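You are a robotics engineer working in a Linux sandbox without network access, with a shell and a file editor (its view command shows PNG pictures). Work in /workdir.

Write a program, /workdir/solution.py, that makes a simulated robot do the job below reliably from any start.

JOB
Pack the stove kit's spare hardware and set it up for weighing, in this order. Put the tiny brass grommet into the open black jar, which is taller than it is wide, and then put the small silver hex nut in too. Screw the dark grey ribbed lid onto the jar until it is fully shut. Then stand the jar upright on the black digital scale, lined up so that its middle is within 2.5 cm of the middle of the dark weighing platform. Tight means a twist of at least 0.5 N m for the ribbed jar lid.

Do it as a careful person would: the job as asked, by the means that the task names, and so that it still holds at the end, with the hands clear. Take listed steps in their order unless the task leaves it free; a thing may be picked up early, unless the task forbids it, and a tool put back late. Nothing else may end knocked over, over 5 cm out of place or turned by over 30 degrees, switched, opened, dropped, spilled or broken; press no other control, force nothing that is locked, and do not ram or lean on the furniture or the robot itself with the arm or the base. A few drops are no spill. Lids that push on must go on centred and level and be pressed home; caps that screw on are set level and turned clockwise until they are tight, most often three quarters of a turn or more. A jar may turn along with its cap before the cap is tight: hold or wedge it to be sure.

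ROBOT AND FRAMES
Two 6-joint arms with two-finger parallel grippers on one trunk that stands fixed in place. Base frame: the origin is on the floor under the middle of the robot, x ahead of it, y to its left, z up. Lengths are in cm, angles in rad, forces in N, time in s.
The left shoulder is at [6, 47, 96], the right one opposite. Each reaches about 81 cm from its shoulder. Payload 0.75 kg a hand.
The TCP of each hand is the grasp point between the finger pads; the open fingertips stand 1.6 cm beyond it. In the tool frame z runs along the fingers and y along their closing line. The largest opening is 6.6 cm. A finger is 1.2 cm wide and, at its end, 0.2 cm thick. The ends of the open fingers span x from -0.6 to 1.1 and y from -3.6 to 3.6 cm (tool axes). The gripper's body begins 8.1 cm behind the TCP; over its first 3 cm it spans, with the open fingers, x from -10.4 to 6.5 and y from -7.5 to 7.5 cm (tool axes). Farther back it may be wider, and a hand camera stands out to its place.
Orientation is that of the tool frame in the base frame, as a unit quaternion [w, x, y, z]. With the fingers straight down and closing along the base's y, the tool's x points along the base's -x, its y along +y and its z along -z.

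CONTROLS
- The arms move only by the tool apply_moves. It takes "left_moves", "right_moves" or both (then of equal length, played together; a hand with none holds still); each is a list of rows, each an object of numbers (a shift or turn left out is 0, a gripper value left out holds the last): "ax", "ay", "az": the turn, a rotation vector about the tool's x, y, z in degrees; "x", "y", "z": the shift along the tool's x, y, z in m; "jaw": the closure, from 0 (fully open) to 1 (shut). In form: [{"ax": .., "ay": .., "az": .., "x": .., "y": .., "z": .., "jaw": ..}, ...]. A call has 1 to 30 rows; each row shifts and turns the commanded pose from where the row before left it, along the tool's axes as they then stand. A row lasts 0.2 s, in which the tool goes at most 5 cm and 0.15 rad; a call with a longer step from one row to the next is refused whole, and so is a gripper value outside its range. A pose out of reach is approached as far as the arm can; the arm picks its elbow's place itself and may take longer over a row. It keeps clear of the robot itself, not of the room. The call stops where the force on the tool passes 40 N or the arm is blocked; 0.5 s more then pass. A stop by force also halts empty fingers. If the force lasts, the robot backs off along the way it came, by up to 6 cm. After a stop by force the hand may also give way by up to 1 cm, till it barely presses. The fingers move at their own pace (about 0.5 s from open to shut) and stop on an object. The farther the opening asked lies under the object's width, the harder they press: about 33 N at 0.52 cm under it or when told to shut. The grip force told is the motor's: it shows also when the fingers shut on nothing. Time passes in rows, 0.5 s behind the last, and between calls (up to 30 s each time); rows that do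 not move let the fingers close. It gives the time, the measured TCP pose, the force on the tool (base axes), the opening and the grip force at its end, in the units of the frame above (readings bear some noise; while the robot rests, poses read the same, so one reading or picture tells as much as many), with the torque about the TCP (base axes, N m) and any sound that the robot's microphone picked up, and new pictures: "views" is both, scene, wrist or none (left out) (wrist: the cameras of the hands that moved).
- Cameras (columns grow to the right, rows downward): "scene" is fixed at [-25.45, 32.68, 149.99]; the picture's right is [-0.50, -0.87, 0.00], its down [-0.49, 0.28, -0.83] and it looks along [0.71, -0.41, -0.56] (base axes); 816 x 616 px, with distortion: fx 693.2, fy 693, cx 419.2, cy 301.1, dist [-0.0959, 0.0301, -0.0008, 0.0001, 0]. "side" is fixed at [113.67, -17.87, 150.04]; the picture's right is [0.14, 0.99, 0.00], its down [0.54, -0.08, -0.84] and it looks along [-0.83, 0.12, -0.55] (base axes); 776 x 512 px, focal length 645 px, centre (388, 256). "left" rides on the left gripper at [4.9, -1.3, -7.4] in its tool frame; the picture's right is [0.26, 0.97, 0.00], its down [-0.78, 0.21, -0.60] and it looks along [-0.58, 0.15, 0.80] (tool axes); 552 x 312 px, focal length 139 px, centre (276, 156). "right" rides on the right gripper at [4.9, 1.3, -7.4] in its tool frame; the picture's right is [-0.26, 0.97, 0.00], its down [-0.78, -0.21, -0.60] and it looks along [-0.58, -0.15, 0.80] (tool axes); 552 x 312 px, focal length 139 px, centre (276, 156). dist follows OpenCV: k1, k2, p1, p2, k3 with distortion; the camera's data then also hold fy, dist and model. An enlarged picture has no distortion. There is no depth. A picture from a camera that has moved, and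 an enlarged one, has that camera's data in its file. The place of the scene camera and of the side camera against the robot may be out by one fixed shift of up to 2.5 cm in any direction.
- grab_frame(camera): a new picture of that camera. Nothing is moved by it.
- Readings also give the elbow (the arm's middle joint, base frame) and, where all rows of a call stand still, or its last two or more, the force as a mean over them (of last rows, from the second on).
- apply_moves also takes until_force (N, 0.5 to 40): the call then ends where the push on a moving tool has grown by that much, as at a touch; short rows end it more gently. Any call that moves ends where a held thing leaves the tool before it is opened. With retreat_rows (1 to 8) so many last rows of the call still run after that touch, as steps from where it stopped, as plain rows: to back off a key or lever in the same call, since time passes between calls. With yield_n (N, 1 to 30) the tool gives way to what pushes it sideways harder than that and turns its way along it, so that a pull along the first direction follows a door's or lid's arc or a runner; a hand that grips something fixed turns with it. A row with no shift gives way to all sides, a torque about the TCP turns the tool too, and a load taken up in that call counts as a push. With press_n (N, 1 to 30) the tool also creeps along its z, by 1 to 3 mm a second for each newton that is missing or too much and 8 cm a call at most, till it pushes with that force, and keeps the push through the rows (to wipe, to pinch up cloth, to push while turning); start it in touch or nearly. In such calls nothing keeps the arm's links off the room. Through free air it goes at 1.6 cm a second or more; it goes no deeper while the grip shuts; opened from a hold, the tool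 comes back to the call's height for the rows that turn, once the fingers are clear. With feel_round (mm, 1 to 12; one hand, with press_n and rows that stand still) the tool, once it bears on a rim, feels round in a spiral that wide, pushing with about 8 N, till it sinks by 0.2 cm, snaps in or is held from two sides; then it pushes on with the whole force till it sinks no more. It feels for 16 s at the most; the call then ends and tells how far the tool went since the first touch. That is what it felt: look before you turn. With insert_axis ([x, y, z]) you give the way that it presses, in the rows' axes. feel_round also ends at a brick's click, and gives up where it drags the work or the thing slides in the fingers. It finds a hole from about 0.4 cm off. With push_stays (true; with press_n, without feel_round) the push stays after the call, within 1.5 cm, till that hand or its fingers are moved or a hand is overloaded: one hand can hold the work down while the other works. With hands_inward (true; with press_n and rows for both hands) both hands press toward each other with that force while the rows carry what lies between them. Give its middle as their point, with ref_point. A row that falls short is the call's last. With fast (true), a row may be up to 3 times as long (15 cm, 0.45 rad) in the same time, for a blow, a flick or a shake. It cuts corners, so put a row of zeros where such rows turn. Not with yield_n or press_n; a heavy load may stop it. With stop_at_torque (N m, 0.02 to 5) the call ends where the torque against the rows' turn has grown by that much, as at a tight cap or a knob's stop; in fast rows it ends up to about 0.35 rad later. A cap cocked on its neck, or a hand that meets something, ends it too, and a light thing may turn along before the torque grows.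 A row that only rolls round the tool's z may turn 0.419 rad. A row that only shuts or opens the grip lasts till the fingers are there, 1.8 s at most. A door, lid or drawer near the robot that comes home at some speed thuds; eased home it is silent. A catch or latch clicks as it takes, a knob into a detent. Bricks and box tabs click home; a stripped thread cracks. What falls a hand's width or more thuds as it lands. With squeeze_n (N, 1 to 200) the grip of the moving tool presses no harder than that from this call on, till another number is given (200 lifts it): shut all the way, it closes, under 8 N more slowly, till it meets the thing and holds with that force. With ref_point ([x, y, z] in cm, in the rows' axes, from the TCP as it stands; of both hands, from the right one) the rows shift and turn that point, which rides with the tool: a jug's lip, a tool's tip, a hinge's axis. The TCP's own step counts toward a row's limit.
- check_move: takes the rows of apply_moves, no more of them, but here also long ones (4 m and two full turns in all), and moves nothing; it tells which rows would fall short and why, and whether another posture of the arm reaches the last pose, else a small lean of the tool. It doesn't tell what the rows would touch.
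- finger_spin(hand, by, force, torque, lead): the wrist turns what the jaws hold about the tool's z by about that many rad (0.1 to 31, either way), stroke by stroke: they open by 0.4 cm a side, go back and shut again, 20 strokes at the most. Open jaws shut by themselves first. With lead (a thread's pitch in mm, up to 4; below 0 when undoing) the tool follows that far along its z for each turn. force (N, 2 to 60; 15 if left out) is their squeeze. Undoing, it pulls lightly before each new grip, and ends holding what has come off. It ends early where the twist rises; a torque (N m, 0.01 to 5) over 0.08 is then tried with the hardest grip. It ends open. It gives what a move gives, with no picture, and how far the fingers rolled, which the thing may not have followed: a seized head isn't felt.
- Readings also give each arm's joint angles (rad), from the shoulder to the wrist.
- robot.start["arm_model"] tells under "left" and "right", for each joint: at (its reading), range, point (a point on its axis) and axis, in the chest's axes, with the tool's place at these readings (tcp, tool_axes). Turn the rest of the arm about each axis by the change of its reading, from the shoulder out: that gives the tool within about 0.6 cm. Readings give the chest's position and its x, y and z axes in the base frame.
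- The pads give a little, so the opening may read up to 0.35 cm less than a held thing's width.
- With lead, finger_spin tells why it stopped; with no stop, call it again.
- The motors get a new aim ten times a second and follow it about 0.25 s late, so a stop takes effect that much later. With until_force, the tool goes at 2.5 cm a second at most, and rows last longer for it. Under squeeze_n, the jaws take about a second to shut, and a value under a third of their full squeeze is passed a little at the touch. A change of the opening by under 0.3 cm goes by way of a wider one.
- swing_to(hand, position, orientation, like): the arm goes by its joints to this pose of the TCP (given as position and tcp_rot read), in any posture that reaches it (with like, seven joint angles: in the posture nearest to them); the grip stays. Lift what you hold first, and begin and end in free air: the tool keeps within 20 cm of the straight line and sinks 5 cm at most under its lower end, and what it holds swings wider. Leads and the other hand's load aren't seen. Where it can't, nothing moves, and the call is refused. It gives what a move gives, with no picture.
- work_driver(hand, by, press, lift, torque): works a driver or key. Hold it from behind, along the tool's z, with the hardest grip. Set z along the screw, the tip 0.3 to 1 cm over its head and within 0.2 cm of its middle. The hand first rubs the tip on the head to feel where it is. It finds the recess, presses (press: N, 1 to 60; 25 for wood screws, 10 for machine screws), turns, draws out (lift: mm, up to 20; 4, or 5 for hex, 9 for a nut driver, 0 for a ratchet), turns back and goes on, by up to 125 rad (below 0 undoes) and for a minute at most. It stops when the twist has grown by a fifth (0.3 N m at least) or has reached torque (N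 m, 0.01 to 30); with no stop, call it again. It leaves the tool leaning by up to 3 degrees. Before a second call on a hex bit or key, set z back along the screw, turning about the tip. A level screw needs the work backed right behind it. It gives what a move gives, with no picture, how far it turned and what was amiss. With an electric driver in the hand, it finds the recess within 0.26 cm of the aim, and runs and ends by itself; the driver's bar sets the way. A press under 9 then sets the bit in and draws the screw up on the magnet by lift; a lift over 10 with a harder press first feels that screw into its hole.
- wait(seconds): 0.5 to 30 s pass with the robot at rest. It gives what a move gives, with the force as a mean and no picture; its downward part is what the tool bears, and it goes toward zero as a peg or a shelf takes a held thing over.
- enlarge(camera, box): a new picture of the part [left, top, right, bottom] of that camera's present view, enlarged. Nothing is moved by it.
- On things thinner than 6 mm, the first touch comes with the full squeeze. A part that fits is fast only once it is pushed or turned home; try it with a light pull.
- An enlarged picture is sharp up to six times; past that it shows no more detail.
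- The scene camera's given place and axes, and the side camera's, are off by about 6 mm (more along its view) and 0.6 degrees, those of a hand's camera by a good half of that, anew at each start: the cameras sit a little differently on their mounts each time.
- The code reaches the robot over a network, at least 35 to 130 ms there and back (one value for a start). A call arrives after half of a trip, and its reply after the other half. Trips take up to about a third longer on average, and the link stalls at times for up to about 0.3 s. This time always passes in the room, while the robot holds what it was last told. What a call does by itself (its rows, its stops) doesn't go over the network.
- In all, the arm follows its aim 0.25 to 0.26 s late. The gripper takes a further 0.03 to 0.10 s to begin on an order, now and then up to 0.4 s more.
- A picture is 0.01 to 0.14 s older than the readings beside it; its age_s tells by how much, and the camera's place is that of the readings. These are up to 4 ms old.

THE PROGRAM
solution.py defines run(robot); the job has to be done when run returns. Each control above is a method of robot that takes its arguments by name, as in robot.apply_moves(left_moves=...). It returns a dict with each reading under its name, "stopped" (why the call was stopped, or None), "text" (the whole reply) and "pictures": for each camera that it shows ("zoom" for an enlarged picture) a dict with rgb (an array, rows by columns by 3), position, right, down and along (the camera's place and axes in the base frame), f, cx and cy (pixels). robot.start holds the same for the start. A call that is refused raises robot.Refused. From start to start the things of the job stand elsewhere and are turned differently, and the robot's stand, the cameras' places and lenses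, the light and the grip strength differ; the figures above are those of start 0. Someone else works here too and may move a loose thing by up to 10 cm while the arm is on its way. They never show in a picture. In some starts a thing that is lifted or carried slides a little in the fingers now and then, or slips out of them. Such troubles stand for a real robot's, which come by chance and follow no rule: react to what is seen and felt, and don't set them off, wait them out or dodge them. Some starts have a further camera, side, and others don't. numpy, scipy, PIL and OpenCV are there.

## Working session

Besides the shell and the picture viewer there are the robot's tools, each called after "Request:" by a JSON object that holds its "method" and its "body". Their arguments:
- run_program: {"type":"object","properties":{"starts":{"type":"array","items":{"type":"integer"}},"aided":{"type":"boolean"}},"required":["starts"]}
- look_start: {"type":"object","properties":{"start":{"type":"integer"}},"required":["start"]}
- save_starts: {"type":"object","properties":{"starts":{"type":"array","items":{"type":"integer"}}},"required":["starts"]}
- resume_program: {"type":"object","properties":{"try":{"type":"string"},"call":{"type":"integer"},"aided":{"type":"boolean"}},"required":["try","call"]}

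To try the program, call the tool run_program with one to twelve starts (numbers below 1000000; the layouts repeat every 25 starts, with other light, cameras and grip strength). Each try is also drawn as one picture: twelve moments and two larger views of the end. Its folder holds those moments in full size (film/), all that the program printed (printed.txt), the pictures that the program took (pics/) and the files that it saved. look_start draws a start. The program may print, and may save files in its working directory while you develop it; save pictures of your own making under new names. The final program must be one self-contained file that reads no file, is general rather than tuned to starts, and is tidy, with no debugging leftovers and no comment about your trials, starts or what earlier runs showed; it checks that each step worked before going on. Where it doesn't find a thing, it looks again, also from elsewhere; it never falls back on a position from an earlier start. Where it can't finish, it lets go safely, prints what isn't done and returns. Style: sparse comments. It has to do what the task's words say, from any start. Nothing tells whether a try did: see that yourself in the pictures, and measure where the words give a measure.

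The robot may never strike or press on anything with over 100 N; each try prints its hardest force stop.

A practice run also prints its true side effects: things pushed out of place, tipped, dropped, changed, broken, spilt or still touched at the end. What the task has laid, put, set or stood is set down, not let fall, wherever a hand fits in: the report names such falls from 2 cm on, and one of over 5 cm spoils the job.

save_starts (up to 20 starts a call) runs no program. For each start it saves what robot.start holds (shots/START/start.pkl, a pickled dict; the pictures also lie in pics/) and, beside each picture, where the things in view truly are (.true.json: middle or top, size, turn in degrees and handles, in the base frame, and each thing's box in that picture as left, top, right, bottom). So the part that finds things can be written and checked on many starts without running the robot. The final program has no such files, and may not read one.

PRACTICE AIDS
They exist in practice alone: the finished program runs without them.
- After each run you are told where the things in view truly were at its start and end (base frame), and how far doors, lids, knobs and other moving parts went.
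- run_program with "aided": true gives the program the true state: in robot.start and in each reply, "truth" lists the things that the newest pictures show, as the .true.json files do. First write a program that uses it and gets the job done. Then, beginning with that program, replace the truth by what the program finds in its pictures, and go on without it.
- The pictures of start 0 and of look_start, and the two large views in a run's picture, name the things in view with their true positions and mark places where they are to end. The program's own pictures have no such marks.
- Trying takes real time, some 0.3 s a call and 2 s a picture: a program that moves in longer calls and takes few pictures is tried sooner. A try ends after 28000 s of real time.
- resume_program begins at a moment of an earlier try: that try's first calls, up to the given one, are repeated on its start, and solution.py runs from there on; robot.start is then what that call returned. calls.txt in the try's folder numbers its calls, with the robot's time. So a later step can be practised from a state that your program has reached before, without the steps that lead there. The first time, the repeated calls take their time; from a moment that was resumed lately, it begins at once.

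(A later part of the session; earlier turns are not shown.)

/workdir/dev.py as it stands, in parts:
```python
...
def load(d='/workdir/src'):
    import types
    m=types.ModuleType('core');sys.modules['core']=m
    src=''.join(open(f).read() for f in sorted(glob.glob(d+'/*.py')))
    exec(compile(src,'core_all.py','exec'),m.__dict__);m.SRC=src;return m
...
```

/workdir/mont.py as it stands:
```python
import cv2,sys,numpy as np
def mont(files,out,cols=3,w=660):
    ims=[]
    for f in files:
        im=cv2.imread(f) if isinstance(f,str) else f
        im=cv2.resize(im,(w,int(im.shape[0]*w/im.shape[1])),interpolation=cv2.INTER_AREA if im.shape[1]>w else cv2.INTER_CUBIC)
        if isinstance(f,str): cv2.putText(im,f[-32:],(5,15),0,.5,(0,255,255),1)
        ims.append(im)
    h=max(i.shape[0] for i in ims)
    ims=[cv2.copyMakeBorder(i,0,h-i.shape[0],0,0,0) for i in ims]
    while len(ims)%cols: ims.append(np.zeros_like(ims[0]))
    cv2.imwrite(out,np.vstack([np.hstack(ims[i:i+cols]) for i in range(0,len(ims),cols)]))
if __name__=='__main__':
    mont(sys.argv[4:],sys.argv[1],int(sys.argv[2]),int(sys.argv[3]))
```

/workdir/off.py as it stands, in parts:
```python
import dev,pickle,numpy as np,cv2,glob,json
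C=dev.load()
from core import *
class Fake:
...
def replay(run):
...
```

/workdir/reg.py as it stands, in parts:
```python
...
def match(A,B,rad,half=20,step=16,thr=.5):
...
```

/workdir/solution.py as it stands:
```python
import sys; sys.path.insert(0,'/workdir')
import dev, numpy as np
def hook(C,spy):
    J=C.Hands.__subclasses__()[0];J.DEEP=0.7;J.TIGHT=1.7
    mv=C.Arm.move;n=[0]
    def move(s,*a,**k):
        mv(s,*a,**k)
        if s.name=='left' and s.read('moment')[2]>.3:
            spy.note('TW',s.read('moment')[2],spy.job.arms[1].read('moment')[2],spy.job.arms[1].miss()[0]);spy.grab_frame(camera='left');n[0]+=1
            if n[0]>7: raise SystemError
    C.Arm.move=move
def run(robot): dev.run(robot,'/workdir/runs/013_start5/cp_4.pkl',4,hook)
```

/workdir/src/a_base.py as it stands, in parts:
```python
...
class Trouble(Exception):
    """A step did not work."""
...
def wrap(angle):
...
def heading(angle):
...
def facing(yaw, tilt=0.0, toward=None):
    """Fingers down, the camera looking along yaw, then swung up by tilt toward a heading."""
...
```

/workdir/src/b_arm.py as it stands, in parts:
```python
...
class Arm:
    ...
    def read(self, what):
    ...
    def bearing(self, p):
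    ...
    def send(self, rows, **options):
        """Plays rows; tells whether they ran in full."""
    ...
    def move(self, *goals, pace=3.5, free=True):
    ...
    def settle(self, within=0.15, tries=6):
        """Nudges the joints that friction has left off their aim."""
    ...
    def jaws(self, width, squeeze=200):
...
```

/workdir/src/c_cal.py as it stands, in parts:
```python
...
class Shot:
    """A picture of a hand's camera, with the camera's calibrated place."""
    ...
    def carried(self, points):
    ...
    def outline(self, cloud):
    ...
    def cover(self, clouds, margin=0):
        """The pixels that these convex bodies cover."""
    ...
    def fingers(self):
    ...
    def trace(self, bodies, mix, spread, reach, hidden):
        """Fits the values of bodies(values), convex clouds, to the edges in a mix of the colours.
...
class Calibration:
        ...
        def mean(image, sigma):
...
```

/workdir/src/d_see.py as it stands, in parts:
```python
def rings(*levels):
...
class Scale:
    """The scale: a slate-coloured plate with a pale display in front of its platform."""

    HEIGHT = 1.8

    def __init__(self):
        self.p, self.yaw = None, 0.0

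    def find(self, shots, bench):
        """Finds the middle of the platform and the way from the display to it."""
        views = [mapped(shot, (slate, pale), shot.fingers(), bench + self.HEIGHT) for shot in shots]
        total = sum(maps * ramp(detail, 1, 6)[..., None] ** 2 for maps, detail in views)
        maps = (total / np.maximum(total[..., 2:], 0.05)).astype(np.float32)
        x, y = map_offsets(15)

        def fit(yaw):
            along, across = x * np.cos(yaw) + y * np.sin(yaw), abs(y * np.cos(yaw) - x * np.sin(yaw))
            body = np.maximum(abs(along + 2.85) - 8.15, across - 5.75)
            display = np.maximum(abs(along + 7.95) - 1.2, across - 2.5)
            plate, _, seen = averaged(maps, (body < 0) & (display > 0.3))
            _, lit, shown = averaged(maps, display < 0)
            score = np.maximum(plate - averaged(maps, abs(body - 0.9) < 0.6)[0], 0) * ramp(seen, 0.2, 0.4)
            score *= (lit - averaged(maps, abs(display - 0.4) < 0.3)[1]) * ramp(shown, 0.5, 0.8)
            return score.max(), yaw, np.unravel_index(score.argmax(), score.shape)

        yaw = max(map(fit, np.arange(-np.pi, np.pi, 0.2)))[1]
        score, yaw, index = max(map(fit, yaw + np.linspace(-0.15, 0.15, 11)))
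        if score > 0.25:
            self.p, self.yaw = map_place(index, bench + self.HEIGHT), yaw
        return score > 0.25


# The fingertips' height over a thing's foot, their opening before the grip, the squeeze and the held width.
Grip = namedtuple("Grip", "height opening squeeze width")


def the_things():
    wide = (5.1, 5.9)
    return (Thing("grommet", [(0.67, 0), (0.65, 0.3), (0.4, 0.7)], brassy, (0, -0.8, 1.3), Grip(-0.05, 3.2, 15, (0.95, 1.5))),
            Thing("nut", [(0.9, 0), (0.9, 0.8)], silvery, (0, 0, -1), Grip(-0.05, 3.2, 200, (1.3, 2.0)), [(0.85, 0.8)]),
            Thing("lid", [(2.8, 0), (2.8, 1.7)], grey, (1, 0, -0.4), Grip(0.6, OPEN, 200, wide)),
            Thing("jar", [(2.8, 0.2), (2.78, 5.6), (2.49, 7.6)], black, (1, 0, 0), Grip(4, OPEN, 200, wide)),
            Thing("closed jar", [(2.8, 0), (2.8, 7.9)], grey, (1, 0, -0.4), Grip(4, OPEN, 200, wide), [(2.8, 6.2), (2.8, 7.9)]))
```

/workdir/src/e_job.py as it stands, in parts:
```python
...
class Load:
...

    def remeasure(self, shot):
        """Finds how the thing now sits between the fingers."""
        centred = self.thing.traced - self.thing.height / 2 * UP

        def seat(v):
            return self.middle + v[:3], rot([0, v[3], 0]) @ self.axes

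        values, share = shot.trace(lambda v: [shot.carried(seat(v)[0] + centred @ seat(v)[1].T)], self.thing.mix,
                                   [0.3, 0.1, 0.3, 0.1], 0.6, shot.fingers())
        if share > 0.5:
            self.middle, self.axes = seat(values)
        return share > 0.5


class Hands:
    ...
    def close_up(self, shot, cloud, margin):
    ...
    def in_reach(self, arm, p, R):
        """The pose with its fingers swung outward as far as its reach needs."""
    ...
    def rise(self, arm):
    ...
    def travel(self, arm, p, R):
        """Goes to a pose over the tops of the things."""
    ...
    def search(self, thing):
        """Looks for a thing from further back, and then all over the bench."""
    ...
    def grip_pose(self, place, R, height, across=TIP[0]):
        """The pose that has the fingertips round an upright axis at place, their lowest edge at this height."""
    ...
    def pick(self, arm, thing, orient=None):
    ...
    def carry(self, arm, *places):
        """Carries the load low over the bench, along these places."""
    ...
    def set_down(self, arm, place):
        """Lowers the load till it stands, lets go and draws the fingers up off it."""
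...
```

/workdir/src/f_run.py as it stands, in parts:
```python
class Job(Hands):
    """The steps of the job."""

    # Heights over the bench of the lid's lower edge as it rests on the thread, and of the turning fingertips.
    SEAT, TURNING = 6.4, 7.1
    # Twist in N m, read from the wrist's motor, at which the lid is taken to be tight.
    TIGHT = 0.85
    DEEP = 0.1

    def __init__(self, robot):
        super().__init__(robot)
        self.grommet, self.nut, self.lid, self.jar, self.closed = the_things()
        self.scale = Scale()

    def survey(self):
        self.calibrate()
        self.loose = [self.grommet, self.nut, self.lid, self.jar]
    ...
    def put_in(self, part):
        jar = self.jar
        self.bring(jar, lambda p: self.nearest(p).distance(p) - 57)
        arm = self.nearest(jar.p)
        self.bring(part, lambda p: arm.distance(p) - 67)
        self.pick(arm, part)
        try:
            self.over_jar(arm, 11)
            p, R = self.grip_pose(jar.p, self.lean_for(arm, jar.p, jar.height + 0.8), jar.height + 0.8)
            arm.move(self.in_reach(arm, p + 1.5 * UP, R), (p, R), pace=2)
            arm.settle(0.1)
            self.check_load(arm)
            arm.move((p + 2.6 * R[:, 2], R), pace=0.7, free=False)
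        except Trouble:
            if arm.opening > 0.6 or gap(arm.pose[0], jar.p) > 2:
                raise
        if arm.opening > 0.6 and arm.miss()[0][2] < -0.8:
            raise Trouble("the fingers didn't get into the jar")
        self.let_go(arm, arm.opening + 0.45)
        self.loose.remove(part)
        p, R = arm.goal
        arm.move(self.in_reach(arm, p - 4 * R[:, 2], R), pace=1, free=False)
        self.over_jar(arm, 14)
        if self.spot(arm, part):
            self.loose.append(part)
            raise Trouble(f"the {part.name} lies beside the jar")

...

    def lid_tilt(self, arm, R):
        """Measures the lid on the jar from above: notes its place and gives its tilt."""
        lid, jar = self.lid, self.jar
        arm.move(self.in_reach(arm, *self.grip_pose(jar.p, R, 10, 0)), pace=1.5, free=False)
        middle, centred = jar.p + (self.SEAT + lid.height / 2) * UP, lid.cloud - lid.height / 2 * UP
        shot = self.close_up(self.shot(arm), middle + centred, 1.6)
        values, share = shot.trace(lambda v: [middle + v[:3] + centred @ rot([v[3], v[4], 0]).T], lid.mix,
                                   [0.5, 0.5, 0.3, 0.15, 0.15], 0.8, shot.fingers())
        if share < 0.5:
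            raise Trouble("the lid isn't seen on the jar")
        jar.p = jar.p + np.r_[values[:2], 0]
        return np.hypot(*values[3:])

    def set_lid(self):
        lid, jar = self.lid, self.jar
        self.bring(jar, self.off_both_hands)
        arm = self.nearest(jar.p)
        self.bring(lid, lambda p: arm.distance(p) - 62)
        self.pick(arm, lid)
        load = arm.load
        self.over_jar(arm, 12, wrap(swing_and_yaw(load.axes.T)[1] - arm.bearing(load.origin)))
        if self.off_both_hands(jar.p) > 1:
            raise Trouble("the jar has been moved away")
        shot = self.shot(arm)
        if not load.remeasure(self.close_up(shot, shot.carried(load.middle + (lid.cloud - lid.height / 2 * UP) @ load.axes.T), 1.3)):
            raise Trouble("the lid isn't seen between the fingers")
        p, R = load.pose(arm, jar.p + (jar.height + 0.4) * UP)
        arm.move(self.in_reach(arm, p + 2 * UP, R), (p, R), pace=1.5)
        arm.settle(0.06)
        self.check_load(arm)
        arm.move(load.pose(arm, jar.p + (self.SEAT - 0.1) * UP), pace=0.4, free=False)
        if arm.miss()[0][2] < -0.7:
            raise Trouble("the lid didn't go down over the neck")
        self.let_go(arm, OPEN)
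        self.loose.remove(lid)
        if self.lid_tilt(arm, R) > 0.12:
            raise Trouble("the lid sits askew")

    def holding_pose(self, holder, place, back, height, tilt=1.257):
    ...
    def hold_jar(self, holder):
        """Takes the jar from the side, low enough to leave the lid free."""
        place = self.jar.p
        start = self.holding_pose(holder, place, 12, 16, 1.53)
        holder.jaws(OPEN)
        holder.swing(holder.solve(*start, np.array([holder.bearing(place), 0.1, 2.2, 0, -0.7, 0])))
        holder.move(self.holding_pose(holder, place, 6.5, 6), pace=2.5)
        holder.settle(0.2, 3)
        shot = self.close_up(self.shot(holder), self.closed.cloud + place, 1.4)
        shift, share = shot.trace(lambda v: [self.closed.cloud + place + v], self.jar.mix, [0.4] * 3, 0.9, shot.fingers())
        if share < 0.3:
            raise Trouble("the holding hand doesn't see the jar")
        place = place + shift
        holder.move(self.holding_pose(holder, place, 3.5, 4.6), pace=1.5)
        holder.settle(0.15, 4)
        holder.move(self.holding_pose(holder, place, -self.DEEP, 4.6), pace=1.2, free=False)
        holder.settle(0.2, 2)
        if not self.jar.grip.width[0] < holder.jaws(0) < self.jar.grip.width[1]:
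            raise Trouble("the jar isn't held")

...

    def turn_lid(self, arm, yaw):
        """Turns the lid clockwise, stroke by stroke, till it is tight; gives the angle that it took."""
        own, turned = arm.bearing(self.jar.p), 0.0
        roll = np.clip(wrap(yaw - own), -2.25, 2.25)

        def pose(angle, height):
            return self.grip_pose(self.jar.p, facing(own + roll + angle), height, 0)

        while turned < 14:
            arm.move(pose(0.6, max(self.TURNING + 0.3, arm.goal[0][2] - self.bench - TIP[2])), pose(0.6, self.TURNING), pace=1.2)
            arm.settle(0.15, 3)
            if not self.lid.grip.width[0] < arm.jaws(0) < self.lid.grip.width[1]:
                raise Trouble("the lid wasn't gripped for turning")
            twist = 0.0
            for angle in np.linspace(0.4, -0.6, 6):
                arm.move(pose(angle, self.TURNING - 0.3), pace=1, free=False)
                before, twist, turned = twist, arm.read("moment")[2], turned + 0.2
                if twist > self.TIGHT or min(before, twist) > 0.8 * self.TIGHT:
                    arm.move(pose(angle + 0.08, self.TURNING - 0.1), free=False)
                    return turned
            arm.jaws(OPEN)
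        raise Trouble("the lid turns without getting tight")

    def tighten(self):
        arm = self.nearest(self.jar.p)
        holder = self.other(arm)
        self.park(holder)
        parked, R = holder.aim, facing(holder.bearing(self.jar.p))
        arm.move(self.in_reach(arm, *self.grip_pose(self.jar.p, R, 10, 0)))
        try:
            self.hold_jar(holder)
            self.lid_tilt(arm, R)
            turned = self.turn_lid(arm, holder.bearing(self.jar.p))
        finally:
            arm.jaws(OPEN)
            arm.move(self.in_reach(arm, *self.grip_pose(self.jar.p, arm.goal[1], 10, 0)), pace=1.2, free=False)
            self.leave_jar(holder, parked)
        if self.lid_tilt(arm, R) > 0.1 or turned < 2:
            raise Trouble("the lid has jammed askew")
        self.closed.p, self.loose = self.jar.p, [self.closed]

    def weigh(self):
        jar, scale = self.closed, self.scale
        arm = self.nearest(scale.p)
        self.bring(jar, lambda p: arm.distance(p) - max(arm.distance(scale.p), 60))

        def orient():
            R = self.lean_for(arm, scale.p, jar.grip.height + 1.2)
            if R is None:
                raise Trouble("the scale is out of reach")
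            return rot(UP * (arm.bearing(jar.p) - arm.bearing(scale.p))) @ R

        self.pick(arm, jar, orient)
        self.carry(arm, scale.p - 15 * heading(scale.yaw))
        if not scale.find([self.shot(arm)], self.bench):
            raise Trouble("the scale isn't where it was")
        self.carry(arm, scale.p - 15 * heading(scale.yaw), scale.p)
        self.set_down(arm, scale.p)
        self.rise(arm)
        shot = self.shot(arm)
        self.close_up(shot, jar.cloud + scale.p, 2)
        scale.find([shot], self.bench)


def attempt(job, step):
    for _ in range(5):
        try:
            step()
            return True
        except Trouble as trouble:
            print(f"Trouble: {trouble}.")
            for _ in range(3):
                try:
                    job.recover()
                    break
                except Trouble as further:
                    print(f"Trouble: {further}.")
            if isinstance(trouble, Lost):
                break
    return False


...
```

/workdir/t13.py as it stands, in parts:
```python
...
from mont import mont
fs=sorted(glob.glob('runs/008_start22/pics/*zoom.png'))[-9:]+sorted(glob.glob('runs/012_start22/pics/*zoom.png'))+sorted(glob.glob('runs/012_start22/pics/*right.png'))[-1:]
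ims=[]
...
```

```bash
cd /workdir && cat > t18.py <<'E'
import pickle,numpy as np
for run,base,rng in (('014_start5',136,range(154,185)),('012_start22',168,range(226,238))):
    start,log,extra=pickle.load(open(f'runs/{run}/log.pkl','rb'))
    for n in rng:
        e=log[n-base-1];r=e['r']
        if 'left_position' in r: print(n,len(e['k'].get('left_moves',[])),r['left_position'],'q6 %.2f'%r['left_joint angles'][6],r['left_gripper_width'],'F',r['left_ft_force'],'M',r['left_moment'],'| R',r['right_position'],r['right_ft_force'],r['right_moment'])
E
python3 t18.py
```

```text
155 11 [39.06, 15.79, 95.2] q6 2.43 6.58 F [2.0, -3.5, 0.1] M [-0.05, -0.15, 0.03] | R [37.93, 15.14, 92.53] [2.1, 1.8, 0.4] [-0.03, -0.02, 0.04]
156 4 [39.0, 15.82, 95.08] q6 2.43 6.58 F [4.2, -4.1, 1.1] M [0.06, -0.05, 0.04] | R [37.91, 15.14, 92.51] [-0.1, 0.7, 0.0] [0.02, -0.09, 0.05]
157 2 [38.99, 15.81, 95.07] q6 2.43 5.46 F [0.2, -1.6, 0.9] M [-0.02, -0.25, 0.02] | R [37.91, 15.14, 92.5] [1.4, 1.4, -0.1] [-0.07, -0.07, 0.05]
158 5 [39.02, 15.78, 95.03] q6 2.23 5.46 F [-5.2, 4.4, 0.3] M [-0.25, -0.09, 0.04] | R [37.94, 15.11, 92.46] [1.3, -0.8, -0.3] [-0.27, 0.05, 0.02]
159 5 [39.0, 15.77, 95.0] q6 2.04 5.46 F [8.7, -6.3, 7.9] M [0.22, 0.62, 0.09] | R [37.95, 15.11, 92.47] [1.4, 0.1, 0.3] [-0.01, -0.16, -0.09]
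160 5 [38.99, 15.77, 94.98] q6 1.83 5.46 F [5.2, -4.2, 7.3] M [0.44, 0.38, 0.02] | R [37.96, 15.1, 92.47] [0.2, 0.7, 0.3] [-0.1, -0.16, -0.01]
161 5 [38.99, 15.77, 94.98] q6 1.63 5.46 F [1.1, -0.5, 4.6] M [0.39, 0.32, -0.03] | R [37.97, 15.1, 92.47] [0.4, 1.3, -0.2] [-0.09, -0.09, -0.02]
162 5 [38.98, 15.78, 94.97] q6 1.44 5.46 F [-3.4, 3.7, 0.7] M [0.09, -0.05, 0.02] | R [37.98, 15.09, 92.48] [0.4, -0.2, -0.9] [-0.12, -0.1, -0.04]
163 5 [38.98, 15.79, 94.96] q6 1.23 5.46 F [-2.6, 2.3, 2.1] M [0.15, 0.0, 0.06] | R [37.98, 15.09, 92.48] [0.2, -0.4, 0.6] [-0.1, -0.14, -0.04]
164 2 [38.99, 15.8, 94.97] q6 1.23 6.58 F [2.4, -1.6, 3.5] M [0.21, 0.09, -0.02] | R [38.07, 15.05, 92.49] [0.4, -0.7, 0.0] [0.04, -0.09, 0.03]
165 14 [39.4, 16.62, 95.03] q6 2.41 6.61 F [8.0, 0.0, 8.0] M [0.26, 0.56, -0.27] | R [38.56, 14.79, 92.46] [1.6, -4.3, -0.2] [-0.03, 0.0, 0.29]
166 4 [39.51, 16.54, 95.03] q6 2.42 6.6 F [7.9, 0.7, 7.7] M [0.31, 0.61, -0.4] | R [38.61, 14.76, 92.46] [0.6, -4.8, 0.0] [-0.01, 0.08, 0.33]
167 4 [39.52, 16.52, 95.02] q6 2.42 6.57 F [8.3, 2.7, 7.5] M [0.22, 0.42, -0.37] | R [38.63, 14.75, 92.45] [0.8, -5.0, 0.3] [0.11, 0.0, 0.3]
168 4 [39.48, 16.54, 95.04] q6 2.43 6.52 F [-5.4, 16.5, -0.6] M [-0.11, 0.13, -0.31] | R [38.62, 14.75, 92.46] [-0.9, -5.2, -0.2] [0.03, 0.03, 0.26]
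169 2 [39.46, 16.41, 95.07] q6 2.44 5.5 F [6.4, 5.4, 6.4] M [0.51, 0.27, -0.15] | R [38.58, 14.77, 92.46] [-0.1, -5.6, 0.6] [0.11, -0.15, 0.08]
170 5 [39.63, 16.42, 95.05] q6 2.25 5.5 F [5.8, 8.4, 10.0] M [0.18, 0.09, 0.08] | R [38.56, 14.75, 92.44] [-1.3, -7.0, 0.3] [-0.04, -0.09, -0.06]
171 5 [39.76, 16.44, 95.05] q6 2.05 5.5 F [7.5, 6.5, 8.5] M [0.2, 0.07, 0.06] | R [38.52, 14.77, 92.45] [-1.3, -7.5, -0.4] [0.05, -0.17, -0.05]
172 5 [39.81, 16.44, 95.05] q6 1.85 5.5 F [13.3, 3.5, 12.9] M [0.53, 0.45, 0.03] | R [38.41, 14.82, 92.48] [-1.0, -5.7, -0.2] [0.05, -0.21, -0.06]
173 5 [39.81, 16.41, 95.05] q6 1.65 5.5 F [5.0, 9.4, 7.0] M [0.08, -0.1, 0.06] | R [38.23, 14.91, 92.47] [-2.9, -7.3, 0.4] [0.03, -0.2, -0.08]
174 5 [39.79, 16.36, 95.04] q6 1.45 5.5 F [4.7, 9.0, 6.3] M [0.17, -0.03, 0.07] | R [38.08, 14.98, 92.49] [-2.6, -6.9, 0.4] [0.04, -0.19, -0.04]
175 5 [39.75, 16.29, 95.04] q6 1.25 5.5 F [4.8, 10.9, 4.7] M [-0.12, -0.15, -0.07] | R [37.88, 15.1, 92.5] [-3.6, -6.3, 0.9] [-0.01, -0.14, 0.03]
176 2 [39.42, 16.03, 95.04] q6 1.26 6.51 F [-1.8, 12.3, 2.6] M [-0.1, -0.3, 0.18] | R [37.97, 15.03, 92.49] [-2.7, -6.2, -1.1] [0.11, -0.08, -0.16]
177 14 [39.28, 16.3, 95.31] q6 2.41 6.58 F [1.2, 11.4, 9.4] M [0.12, 0.36, -0.53] | R [38.84, 14.57, 92.45] [0.9, -8.5, 0.8] [0.24, -0.14, 0.52]
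178 4 [39.31, 16.28, 95.31] q6 2.41 6.58 F [3.2, 10.6, 12.7] M [0.29, 0.75, -0.67] | R [38.87, 14.55, 92.45] [-0.3, -10.2, -0.2] [0.19, -0.17, 0.6]
179 4 [39.33, 16.28, 95.31] q6 2.42 6.57 F [8.5, 7.6, 17.1] M [0.25, 0.9, -0.59] | R [38.93, 14.53, 92.45] [-1.0, -10.8, 0.7] [0.32, -0.2, 0.64]
180 4 [39.34, 16.27, 95.29] q6 2.42 6.55 F [9.7, 8.4, 19.2] M [0.35, 0.93, -0.64] | R [38.96, 14.51, 92.44] [-0.6, -12.1, 0.1] [0.4, -0.21, 0.68]
181 2 [39.5, 16.19, 95.28] q6 2.46 5.5 F [0.8, 13.7, 10.4] M [0.62, 0.21, -0.13] | R [38.63, 14.69, 92.46] [-2.0, -10.6, 1.6] [0.12, -0.19, 0.12]
182 5 [39.69, 16.17, 95.27] q6 2.27 5.5 F [5.3, 14.1, 17.2] M [0.03, 0.54, 0.08] | R [38.65, 14.68, 92.46] [-3.2, -12.0, 0.9] [-0.21, 0.02, -0.11]
183 5 [39.76, 16.17, 95.27] q6 2.07 5.5 F [12.1, 7.3, 19.7] M [0.67, 0.56, 0.03] | R [38.6, 14.7, 92.48] [-3.2, -10.2, 0.7] [0.03, -0.18, -0.03]
184 5 [39.83, 16.16, 95.27] q6 1.87 5.5 F [3.6, 14.8, 13.3] M [0.1, 0.17, 0.08] | R [38.53, 14.73, 92.48] [-2.9, -10.6, -0.3] [-0.02, -0.28, -0.04]
227 5 [32.0, 17.26, 94.46] q6 1.34 5.38 F [2.5, -1.2, 3.8] M [0.46, 0.24, 0.11] | R [31.75, 16.56, 91.61] [0.3, -0.2, -2.6] [-0.17, -0.01, -0.07]
229 2 [31.91, 17.18, 94.45] q6 1.34 6.58 F [0.0, 0.5, 0.4] M [0.0, 0.14, 0.05] | R [31.75, 16.56, 91.62] [1.0, 1.1, -0.8] [-0.32, 0.08, 0.02]
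230 15 [32.19, 17.79, 94.47] q6 2.72 6.56 F [1.2, 6.2, 1.6] M [-0.02, 0.01, -0.28] | R [32.52, 16.17, 91.42] [1.5, -4.5, -1.1] [-0.2, -0.01, 0.32]
231 4 [32.19, 17.79, 94.46] q6 2.72 6.56 F [-2.2, 9.5, -1.2] M [-0.21, -0.22, -0.29] | R [32.53, 16.17, 91.41] [1.2, -5.9, -1.5] [-0.23, 0.03, 0.3]
232 4 [32.21, 17.76, 94.45] q6 2.73 6.57 F [-2.8, 11.7, -0.3] M [-0.13, -0.32, -0.36] | R [32.56, 16.15, 91.4] [1.5, -6.6, -1.1] [-0.19, 0.08, 0.36]
233 4 [32.23, 17.75, 94.46] q6 2.73 6.56 F [4.9, 8.2, 5.6] M [0.2, 0.33, -0.41] | R [32.59, 16.14, 91.4] [0.0, -8.1, -0.8] [0.05, -0.03, 0.43]
234 4 [32.26, 17.74, 94.45] q6 2.73 6.52 F [5.7, 5.7, 6.5] M [0.55, 0.26, -0.38] | R [32.6, 16.13, 91.4] [0.7, -7.8, -1.4] [0.07, -0.03, 0.38]
235 4 [32.26, 17.72, 94.45] q6 2.72 6.49 F [5.9, 9.3, 5.7] M [0.31, 0.36, -0.39] | R [32.6, 16.12, 91.4] [0.2, -10.1, -0.7] [0.16, -0.03, 0.46]
236 4 [32.25, 17.71, 94.45] q6 2.72 6.48 F [4.3, 12.6, 2.6] M [0.39, 0.02, -0.41] | R [32.6, 16.12, 91.4] [0.0, -10.6, -1.5] [0.14, 0.03, 0.46]
237 2 [32.31, 17.69, 94.46] q6 2.75 5.43 F [5.2, 12.5, 2.7] M [0.37, 0.14, 0.03] | R [32.35, 16.22, 91.41] [-1.5, -9.8, -0.6] [-0.05, -0.05, 0.13]
```

```bash
cd /workdir && cat > t19.py <<'E'
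from off import *
from mont import mont
def box(x0,x1,w,z): return [(x,y,z) for x in (x0,x1) for y in (-w,w)]
ims=[]
for run,cp in (('008_start1','survey'),('008_start22','survey'),('013_start5','1')):
    job,n,rd=pickle.load(open(f'runs/{run}/cp_{cp}.pkl','rb'))
    S=Scale();S.find(job.shots,job.bench);base=S.p-1.8*UP
    def cloud(h=1.1): return np.array(box(-10.6,6.2,6.15,0.1)+box(-10.4,6,5.9,h)+box(-5.2,5.2,5.2,1.8))
    for k in (1,3,11):
        sh=job.shots[k]
        v,share=sh.trace(lambda v:[base+np.r_[v[:2],0]+cloud()@rot(UP*v[2]).T],(1,0,0),[1,1,.1],1,sh.fingers());print(run,k,base,v,share)
        im=np.clip((sh.rgb/255.)**.65*255,0,255).astype(np.uint8)[...,::-1].copy();im=cv2.resize(im,None,fx=4,fy=4,interpolation=cv2.INTER_CUBIC)
        o=sh.outline(base+np.r_[v[:2],0]+cloud()@rot(UP*v[2]).T);cv2.polylines(im,[np.int32((o+.5)*4)],True,(0,255,0),1)
        c=np.int32(o.mean(0)*4);im=cv2.copyMakeBorder(im,300,300,300,300,0)[c[1]+50:c[1]+550,c[0]:c[0]+600];ims.append(im)
mont(ims,'v/a.png',3,520)
E
python3 t19.py
```

```text
008_start1 1 [62.   18.6  86.22] [ 0.43  0.14 -0.02] 0.9779411554336548
008_start1 3 [62.   18.6  86.22] [0.43 0.44 0.02] 0.7945429682731628
008_start1 11 [62.   18.6  86.22] [ 0.46  0.33 -0.01] 0.9933333396911621
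008_start22 1 [61.6  14.2  86.07] [ 0.42  0.12 -0.01] 0.9918032884597778
008_start22 3 [61.6  14.2  86.07] [ 0.45  0.18 -0.03] 0.9642857313156128
008_start22 11 [61.6  14.2  86.07] [ 0.43  0.3  -0.02] 0.9596773982048035
013_start5 1 [62.2  13.4  85.81] [0.43 0.14 0.02] 1.0
013_start5 3 [62.2  13.4  85.81] [0.45 0.29 0.03] 0.9637681245803833
013_start5 11 [62.2  13.4  85.81] [ 0.4  0.2 -0. ] 0.9513888955116272
```

View /workdir/v/a.png

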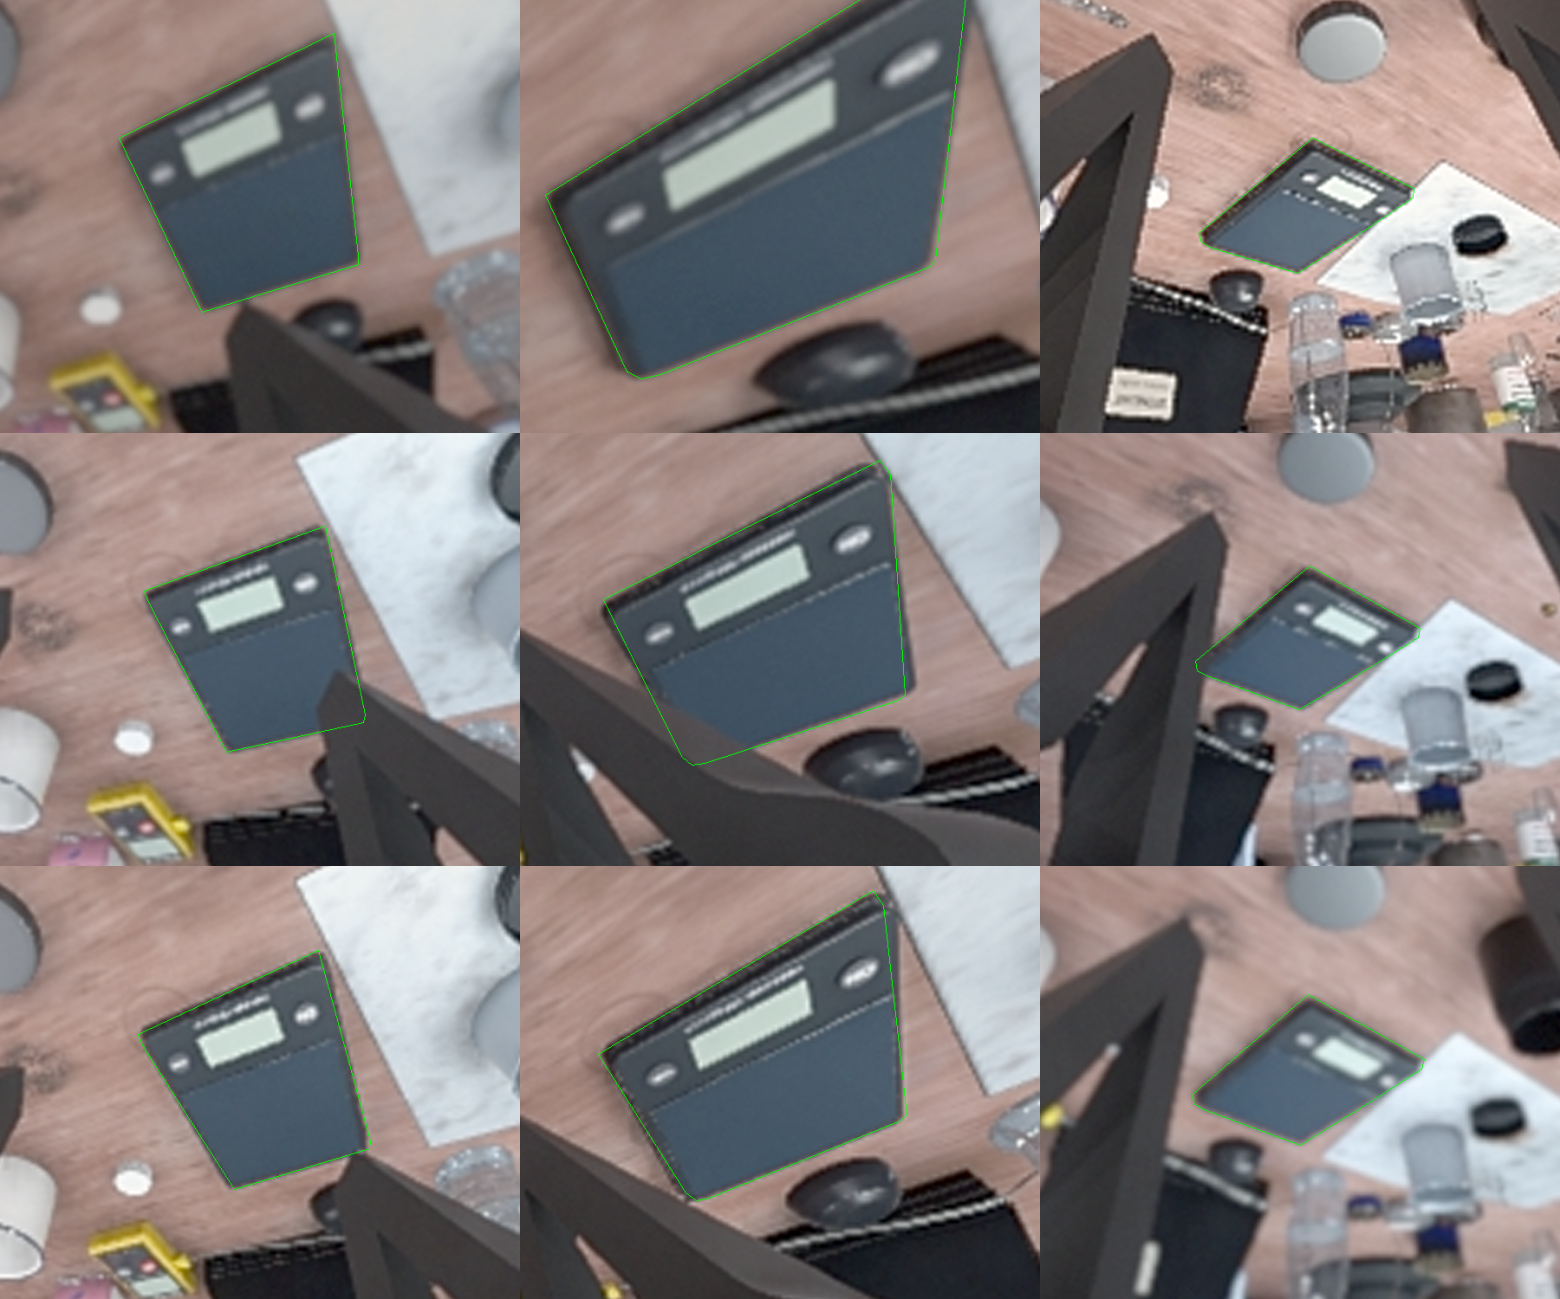

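```bash
cd /workdir && cat >> off.py <<'E'
import re
def shots_of(run):
    """call number -> Shot, calibrated"""
    run=glob.glob('/workdir/runs/'+run)[0]
    start,log,extra=pickle.load(open(run+'/log.pkl','rb'))
    cps=sorted(glob.glob(run+'/cp_*.pkl'))
    if 'arm_model' not in start or not cps:
        cps=re.findall(r"/workdir/runs/[^']*pkl",open(run+'/solution.py').read())
    job=pickle.load(open(cps[0],'rb'))[0]
    first=[i for i,e in enumerate(log) if 'left_position' in e['r'] or 'truth' in e['r']][0]
    base=int(re.search(r'^(\d+) ',open(run+'/out.txt').read(),re.M).group(1))-first-1
    job.link.readings=start;out={}
    for i,e in enumerate(log):
        r=e['r']
        if 'left_position' in r: job.link.readings=r
        if e['n'] in('grab_frame','enlarge') and e['k']['camera'] in('left','right'):
            a=job.arms[e['k']['camera']=='right']
            s=Shot(a,r['pictures']['zoom' if e['n']=='enlarge' else a.name]);s.zoom=e['n']=='enlarge';out[base+i+1]=s
    return job,out
E
cat > t20.py <<'E'
from off import *
job,S=shots_of('013_start5')
for n,p,h in ((136,(39.1,15.25),8.2),(155,(39.15,15.1),8.2),(201,(39.35,15.4),7.95),(205,(39.35,15.4),7.95)):
    s=S[n]
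    for mix in ((1,0,-1),(1,-1,0),(1,-.5,-.5),(1,0,-.7)):
        c=np.r_[p,job.bench+h]
        v,sh=s.trace(lambda v:[c+v[:3]+rings((2.72,0))@rot([v[3],v[4],0]).T],mix,[.5,.5,.3,.15,.15],.8,s.fingers())
        w,sh2=s.trace(lambda v:[c+np.r_[v[:2],0]+rings((2.72+v[2],0))],mix,[.5,.5,.3],.5,s.fingers())
        print(n,mix,np.array2string(v,precision=3),round(sh,2),'|',w,round(sh2,2))
E
python3 t20.py
```

```text
136 (1, 0, -1) [-0.002  0.081  0.174  0.001 -0.003] 0.93 | [0.08 0.04 0.05] 0.93
136 (1, -1, 0) [-0.003  0.079  0.172  0.004 -0.004] 0.86 | [0.08 0.04 0.05] 0.86
136 (1, -0.5, -0.5) [-0.003  0.08   0.174  0.003 -0.004] 0.9 | [0.08 0.04 0.05] 0.9
136 (1, 0, -0.7) [-0.01   0.085  0.187  0.    -0.003] 0.93 | [0.08 0.04 0.05] 0.93
155 (1, 0, -1) [ 0.021  0.042  0.206 -0.001  0.002] 0.87 | [0.04 0.13 0.05] 0.87
155 (1, -1, 0) [ 0.022  0.04   0.206 -0.001  0.004] 0.8 | [0.04 0.13 0.05] 0.8
155 (1, -0.5, -0.5) [ 0.021  0.041  0.209 -0.002  0.002] 0.83 | [0.04 0.13 0.05] 0.83
155 (1, 0, -0.7) [ 0.017  0.033  0.226  0.004 -0.003] 0.86 | [0.04 0.13 0.06] 0.86
201 (1, 0, -1) [ 0.017 -0.095  0.163  0.004  0.004] 0.95 | [ 0.03 -0.02  0.04] 0.95
201 (1, -1, 0) [ 0.016 -0.097  0.166  0.003  0.005] 0.88 | [ 0.03 -0.02  0.04] 0.88
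201 (1, -0.5, -0.5) [ 0.016 -0.095  0.163  0.004  0.004] 0.92 | [ 0.03 -0.02  0.04] 0.92
201 (1, 0, -0.7) [ 0.011 -0.106  0.19   0.009 -0.003] 0.95 | [ 0.03 -0.02  0.06] 0.95
205 (1, 0, -1) [-0.08   0.065  0.298 -0.004  0.001] 0.79 | [ 0.15 -0.09  0.1 ] 0.79
205 (1, -1, 0) [-0.083  0.067  0.295 -0.004 -0.001] 0.7 | [ 0.14 -0.08  0.1 ] 0.7
205 (1, -0.5, -0.5) [-0.08   0.067  0.298 -0.005  0.   ] 0.75 | [ 0.14 -0.08  0.1 ] 0.75
205 (1, 0, -0.7) [-0.114  0.076  0.304 -0.008 -0.01 ] 0.71 | [ 0.13 -0.09  0.11] 0.72
```

```bash
cd /workdir && python3 - <<'E'
p='/workdir/src/d_see.py';s=open(p).read()
s=s.replace('''grey, (1, 0, -0.4), Grip(0.6, OPEN, 200, wide)),''','''grey, (1, 0, -1), Grip(0.6, OPEN, 200, wide), [(2.78, 1.7)]),''')
s=s.replace('''grey, (1, 0, -0.4), Grip(4, OPEN, 200, wide), [(2.8, 6.2), (2.8, 7.9)]))''','''grey, (1, 0, -1), Grip(4, OPEN, 200, wide), [(2.78, 7.95)]))''')
s=s.replace('''    HEIGHT = 1.8

''','''    HEIGHT = 1.8
    # Corners of its foot, body and platform, from the middle of the platform.
    CORNERS = np.array([(x, y, z) for front, back, half, z in ((-10.4, 6.4, 6.15, -1.7), (-10.2, 6.1, 5.9, -0.5), (-5.2, 5.2, 5.2, 0))
                        for x in (front, back) for y in (-half, half)])

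''')
s=s.replace('''        return score > 0.25
''','''        return score > 0.25

    def measure(self, shot, hidden):
        """Tells whether the scale's outline is where it was, and takes up a small shift of it."""
        values, share = shot.trace(lambda v: [self.p + np.r_[v[:2], 0] + self.CORNERS @ rot(UP * (self.yaw + v[2])).T],
                                   (1, 0, 0), [0.5, 0.5, 0.05], 1, shot.fingers() | shot.cover([hidden], 4))
        if share > 0.4:
            self.p = self.p + np.r_[values[:2], 0]
        return share > 0.4
''')
open(p,'w').write(s)

p='/workdir/src/e_job.py';s=open(p).read()
s=s.replace('''    def remeasure(self, shot):''','''    def cloud(self, shot):
        return shot.carried(self.middle + (self.thing.cloud - self.thing.height / 2 * UP) @ self.axes.T)

    def remeasure(self, shot):''')
open(p,'w').write(s)

p='/workdir/src/f_run.py';s=open(p).read()
s=s.replace("            arm.move((p + 2.6 * R[:, 2], R), pace=0.7, free=False)","            arm.move((p + (3.7 - 0.9 * arm.opening) * R[:, 2], R), pace=0.7, free=False)")
s=s.replace('''        self.loose.remove(part)
        p, R = arm.goal
''','''        self.loose.remove(part)
        arm.send([{}] * 3)
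        if arm.jaws(0.3, 5) > 0.9:
            raise Trouble(f"the {part.name} is still between the fingers")
        p, R = arm.goal
''')
s=s.replace("self.close_up(shot, shot.carried(load.middle + (lid.cloud - lid.height / 2 * UP) @ load.axes.T), 1.3)","self.close_up(shot, load.cloud(shot), 1.3)")
a=s.index("    def lid_tilt");b=s.index("    def set_lid")
s=s[:a]+'''    def lid_on_jar(self, arm, R):
        """Measures the lid on the jar from above: notes its place and gives its height and tilt."""
        lid, jar = self.lid, self.jar
        arm.move(self.in_reach(arm, *self.grip_pose(jar.p, R, 10, 0)), pace=1.5, free=False)
        top, face = jar.p + (self.SEAT + lid.height) * UP, lid.traced - lid.height * UP
        shot = self.close_up(self.shot(arm), top + face, 1.8)
        values, share = shot.trace(lambda v: [top + v[:3] + face @ rot([v[3], v[4], 0]).T], lid.mix,
                                   [0.5, 0.5, 0.3, 0.15, 0.15], 0.8, shot.fingers())
        if share < 0.5:
            raise Trouble("the lid isn't seen on the jar")
        jar.p = jar.p + np.r_[values[:2], 0]
        return values[2], np.hypot(*values[3:])

'''+s[b:]
s=s.replace("if self.lid_tilt(arm, R) > 0.12:","if self.lid_on_jar(arm, R)[1] > 0.08:")
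s=s.replace("self.DEEP","0.55").replace("    DEEP = 0.1\n","")
a=s.index("    def turn_lid");b=s.index("    def tighten")
s=s[:a]+'''    def turn_lid(self, arm, yaw):
        """Turns the lid clockwise in short strokes, which keep clear of the holding fingers, till it is tight."""
        own = arm.bearing(self.jar.p)
        yaw = own + np.clip(wrap(yaw - own), -2.25, 2.7)

        def pose(angle, lift):
            return self.grip_pose(self.jar.p, facing(yaw + angle), self.TURNING + lift, 0)

        way_in, drag = [pose(0.15, 1.5)], None
        for _ in range(14):
            arm.move(*way_in, pose(0.15, 0), pace=1.2)
            arm.settle(0.15, 3)
            if not self.lid.grip.width[0] < arm.jaws(0) < self.lid.grip.width[1]:
                raise Trouble("the lid wasn't gripped for turning")
            twists = []
            for angle in np.linspace(0, -0.65, 5):
                arm.move(pose(angle, -0.3), pace=1, free=False)
                twists.append(arm.read("moment")[2] - (drag or 0))
                self.turned += 0.16
                slipping = len(twists) > 1 and 0.35 < twists[-2] > twists[-1] - 0.08
                if twists[-1] > self.TIGHT or slipping:
                    if max(twists) < self.TIGHT_ENOUGH:
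                        raise Trouble("the jar slips in the holding hand")
                    return
            drag = np.clip(np.median(twists), 0, 0.2) if drag is None else drag
            arm.jaws(6.3)
            way_in = [pose(-0.65, 0.55), pose(0.15, 0.55)]
        raise Trouble("the lid turns without getting tight")

'''+s[b:]
s=s.replace('''    # Twist in N m, read from the wrist's motor, at which the lid is taken to be tight.
    TIGHT = 0.85
''','''    # Twists in N m beyond the wrist's friction: the one aimed at, and the one that will do if the jar slips first.
    TIGHT, TIGHT_ENOUGH = 0.8, 0.62
''')
s=s.replace("        self.scale = Scale()\n","        self.scale, self.turned = Scale(), 0.0\n")
s=s.replace('''            self.lid_tilt(arm, R)
            turned = self.turn_lid(arm, holder.bearing(self.jar.p))
''','''            self.lid_on_jar(arm, R)
            self.turn_lid(arm, holder.bearing(self.jar.p))
''')
s=s.replace("if self.lid_tilt(arm, R) > 0.1 or turned < 2:","if self.lid_on_jar(arm, R)[1] > 0.08 or self.turned < 2:")
a=s.index("        self.pick(arm, jar, orient)");b=s.index("def attempt")
s=s[:a]+'''        self.look_at_scale(arm)
        self.pick(arm, jar, orient)
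        front = np.r_[(scale.p - 15 * heading(scale.yaw))[:2], scale.p[2]]
        self.carry(arm, front, scale.p)
        shot = self.shot(arm)
        if not scale.measure(shot, arm.load.cloud(shot)):
            raise Trouble("the scale isn't where it was")
        self.set_down(arm, scale.p)
        self.rise(arm)
        shot = self.shot(arm)
        self.close_up(shot, jar.cloud + scale.p, 2)
        scale.measure(shot, jar.cloud + scale.p)
        self.look_at_scale(arm)

    def look_at_scale(self, arm):
        scale = self.scale
        self.travel(arm, *self.in_reach(arm, scale.p - 11 * heading(arm.bearing(scale.p)) + 15 * UP, facing(arm.bearing(scale.p), 0.3)))
        shot = self.shot(arm)
        self.close_up(shot, self.closed.cloud + scale.p, 2)
        if not scale.find([shot], self.bench):
            raise Trouble("the scale wasn't found")


'''+s[b:]
open(p,'w').write(s)
E
cat > solution.py <<'E'
import sys; sys.path.insert(0,'/workdir')
import dev
def run(robot): dev.run(robot)
E
cat > rep.py <<'E'
"""rep.py run-glob : brief of each run"""
import sys,glob,re
for d in sorted(sum((glob.glob('runs/'+a) for a in sys.argv[1:]),[])):
    L=open(d+'/out.txt').read().split('\n');print('==',d,[l for l in L if l.startswith('# real')])
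    tw=[];on=False;last=''
    for l in L:
        if l.startswith('# >> turn_lid'): on=True
        elif l.startswith('# >>'): on=False
        m=re.match(r'(\d+) \S+ apply . 5 .* M (\S+) w 5',l)
        if on and m: tw.append(float(m.group(2)))
        if re.match(r'\d',l): last=l.split()[0]
        if '!!' in l: print('  ',l.split()[0],l.split('!!')[1][:150])
        if 'PRINT' in l or 'Error' in l or '>> search' in l: print('  ',last,l[:150])
    print('   twist',len(tw),tw[-5:],'shares',' '.join('%s:%.2f'%(l.split()[2],float(l.split()[-1])) for l in L if l.startswith('# trace') and float(l.split()[-1])<.8))
E
```

```text
(no output)
```

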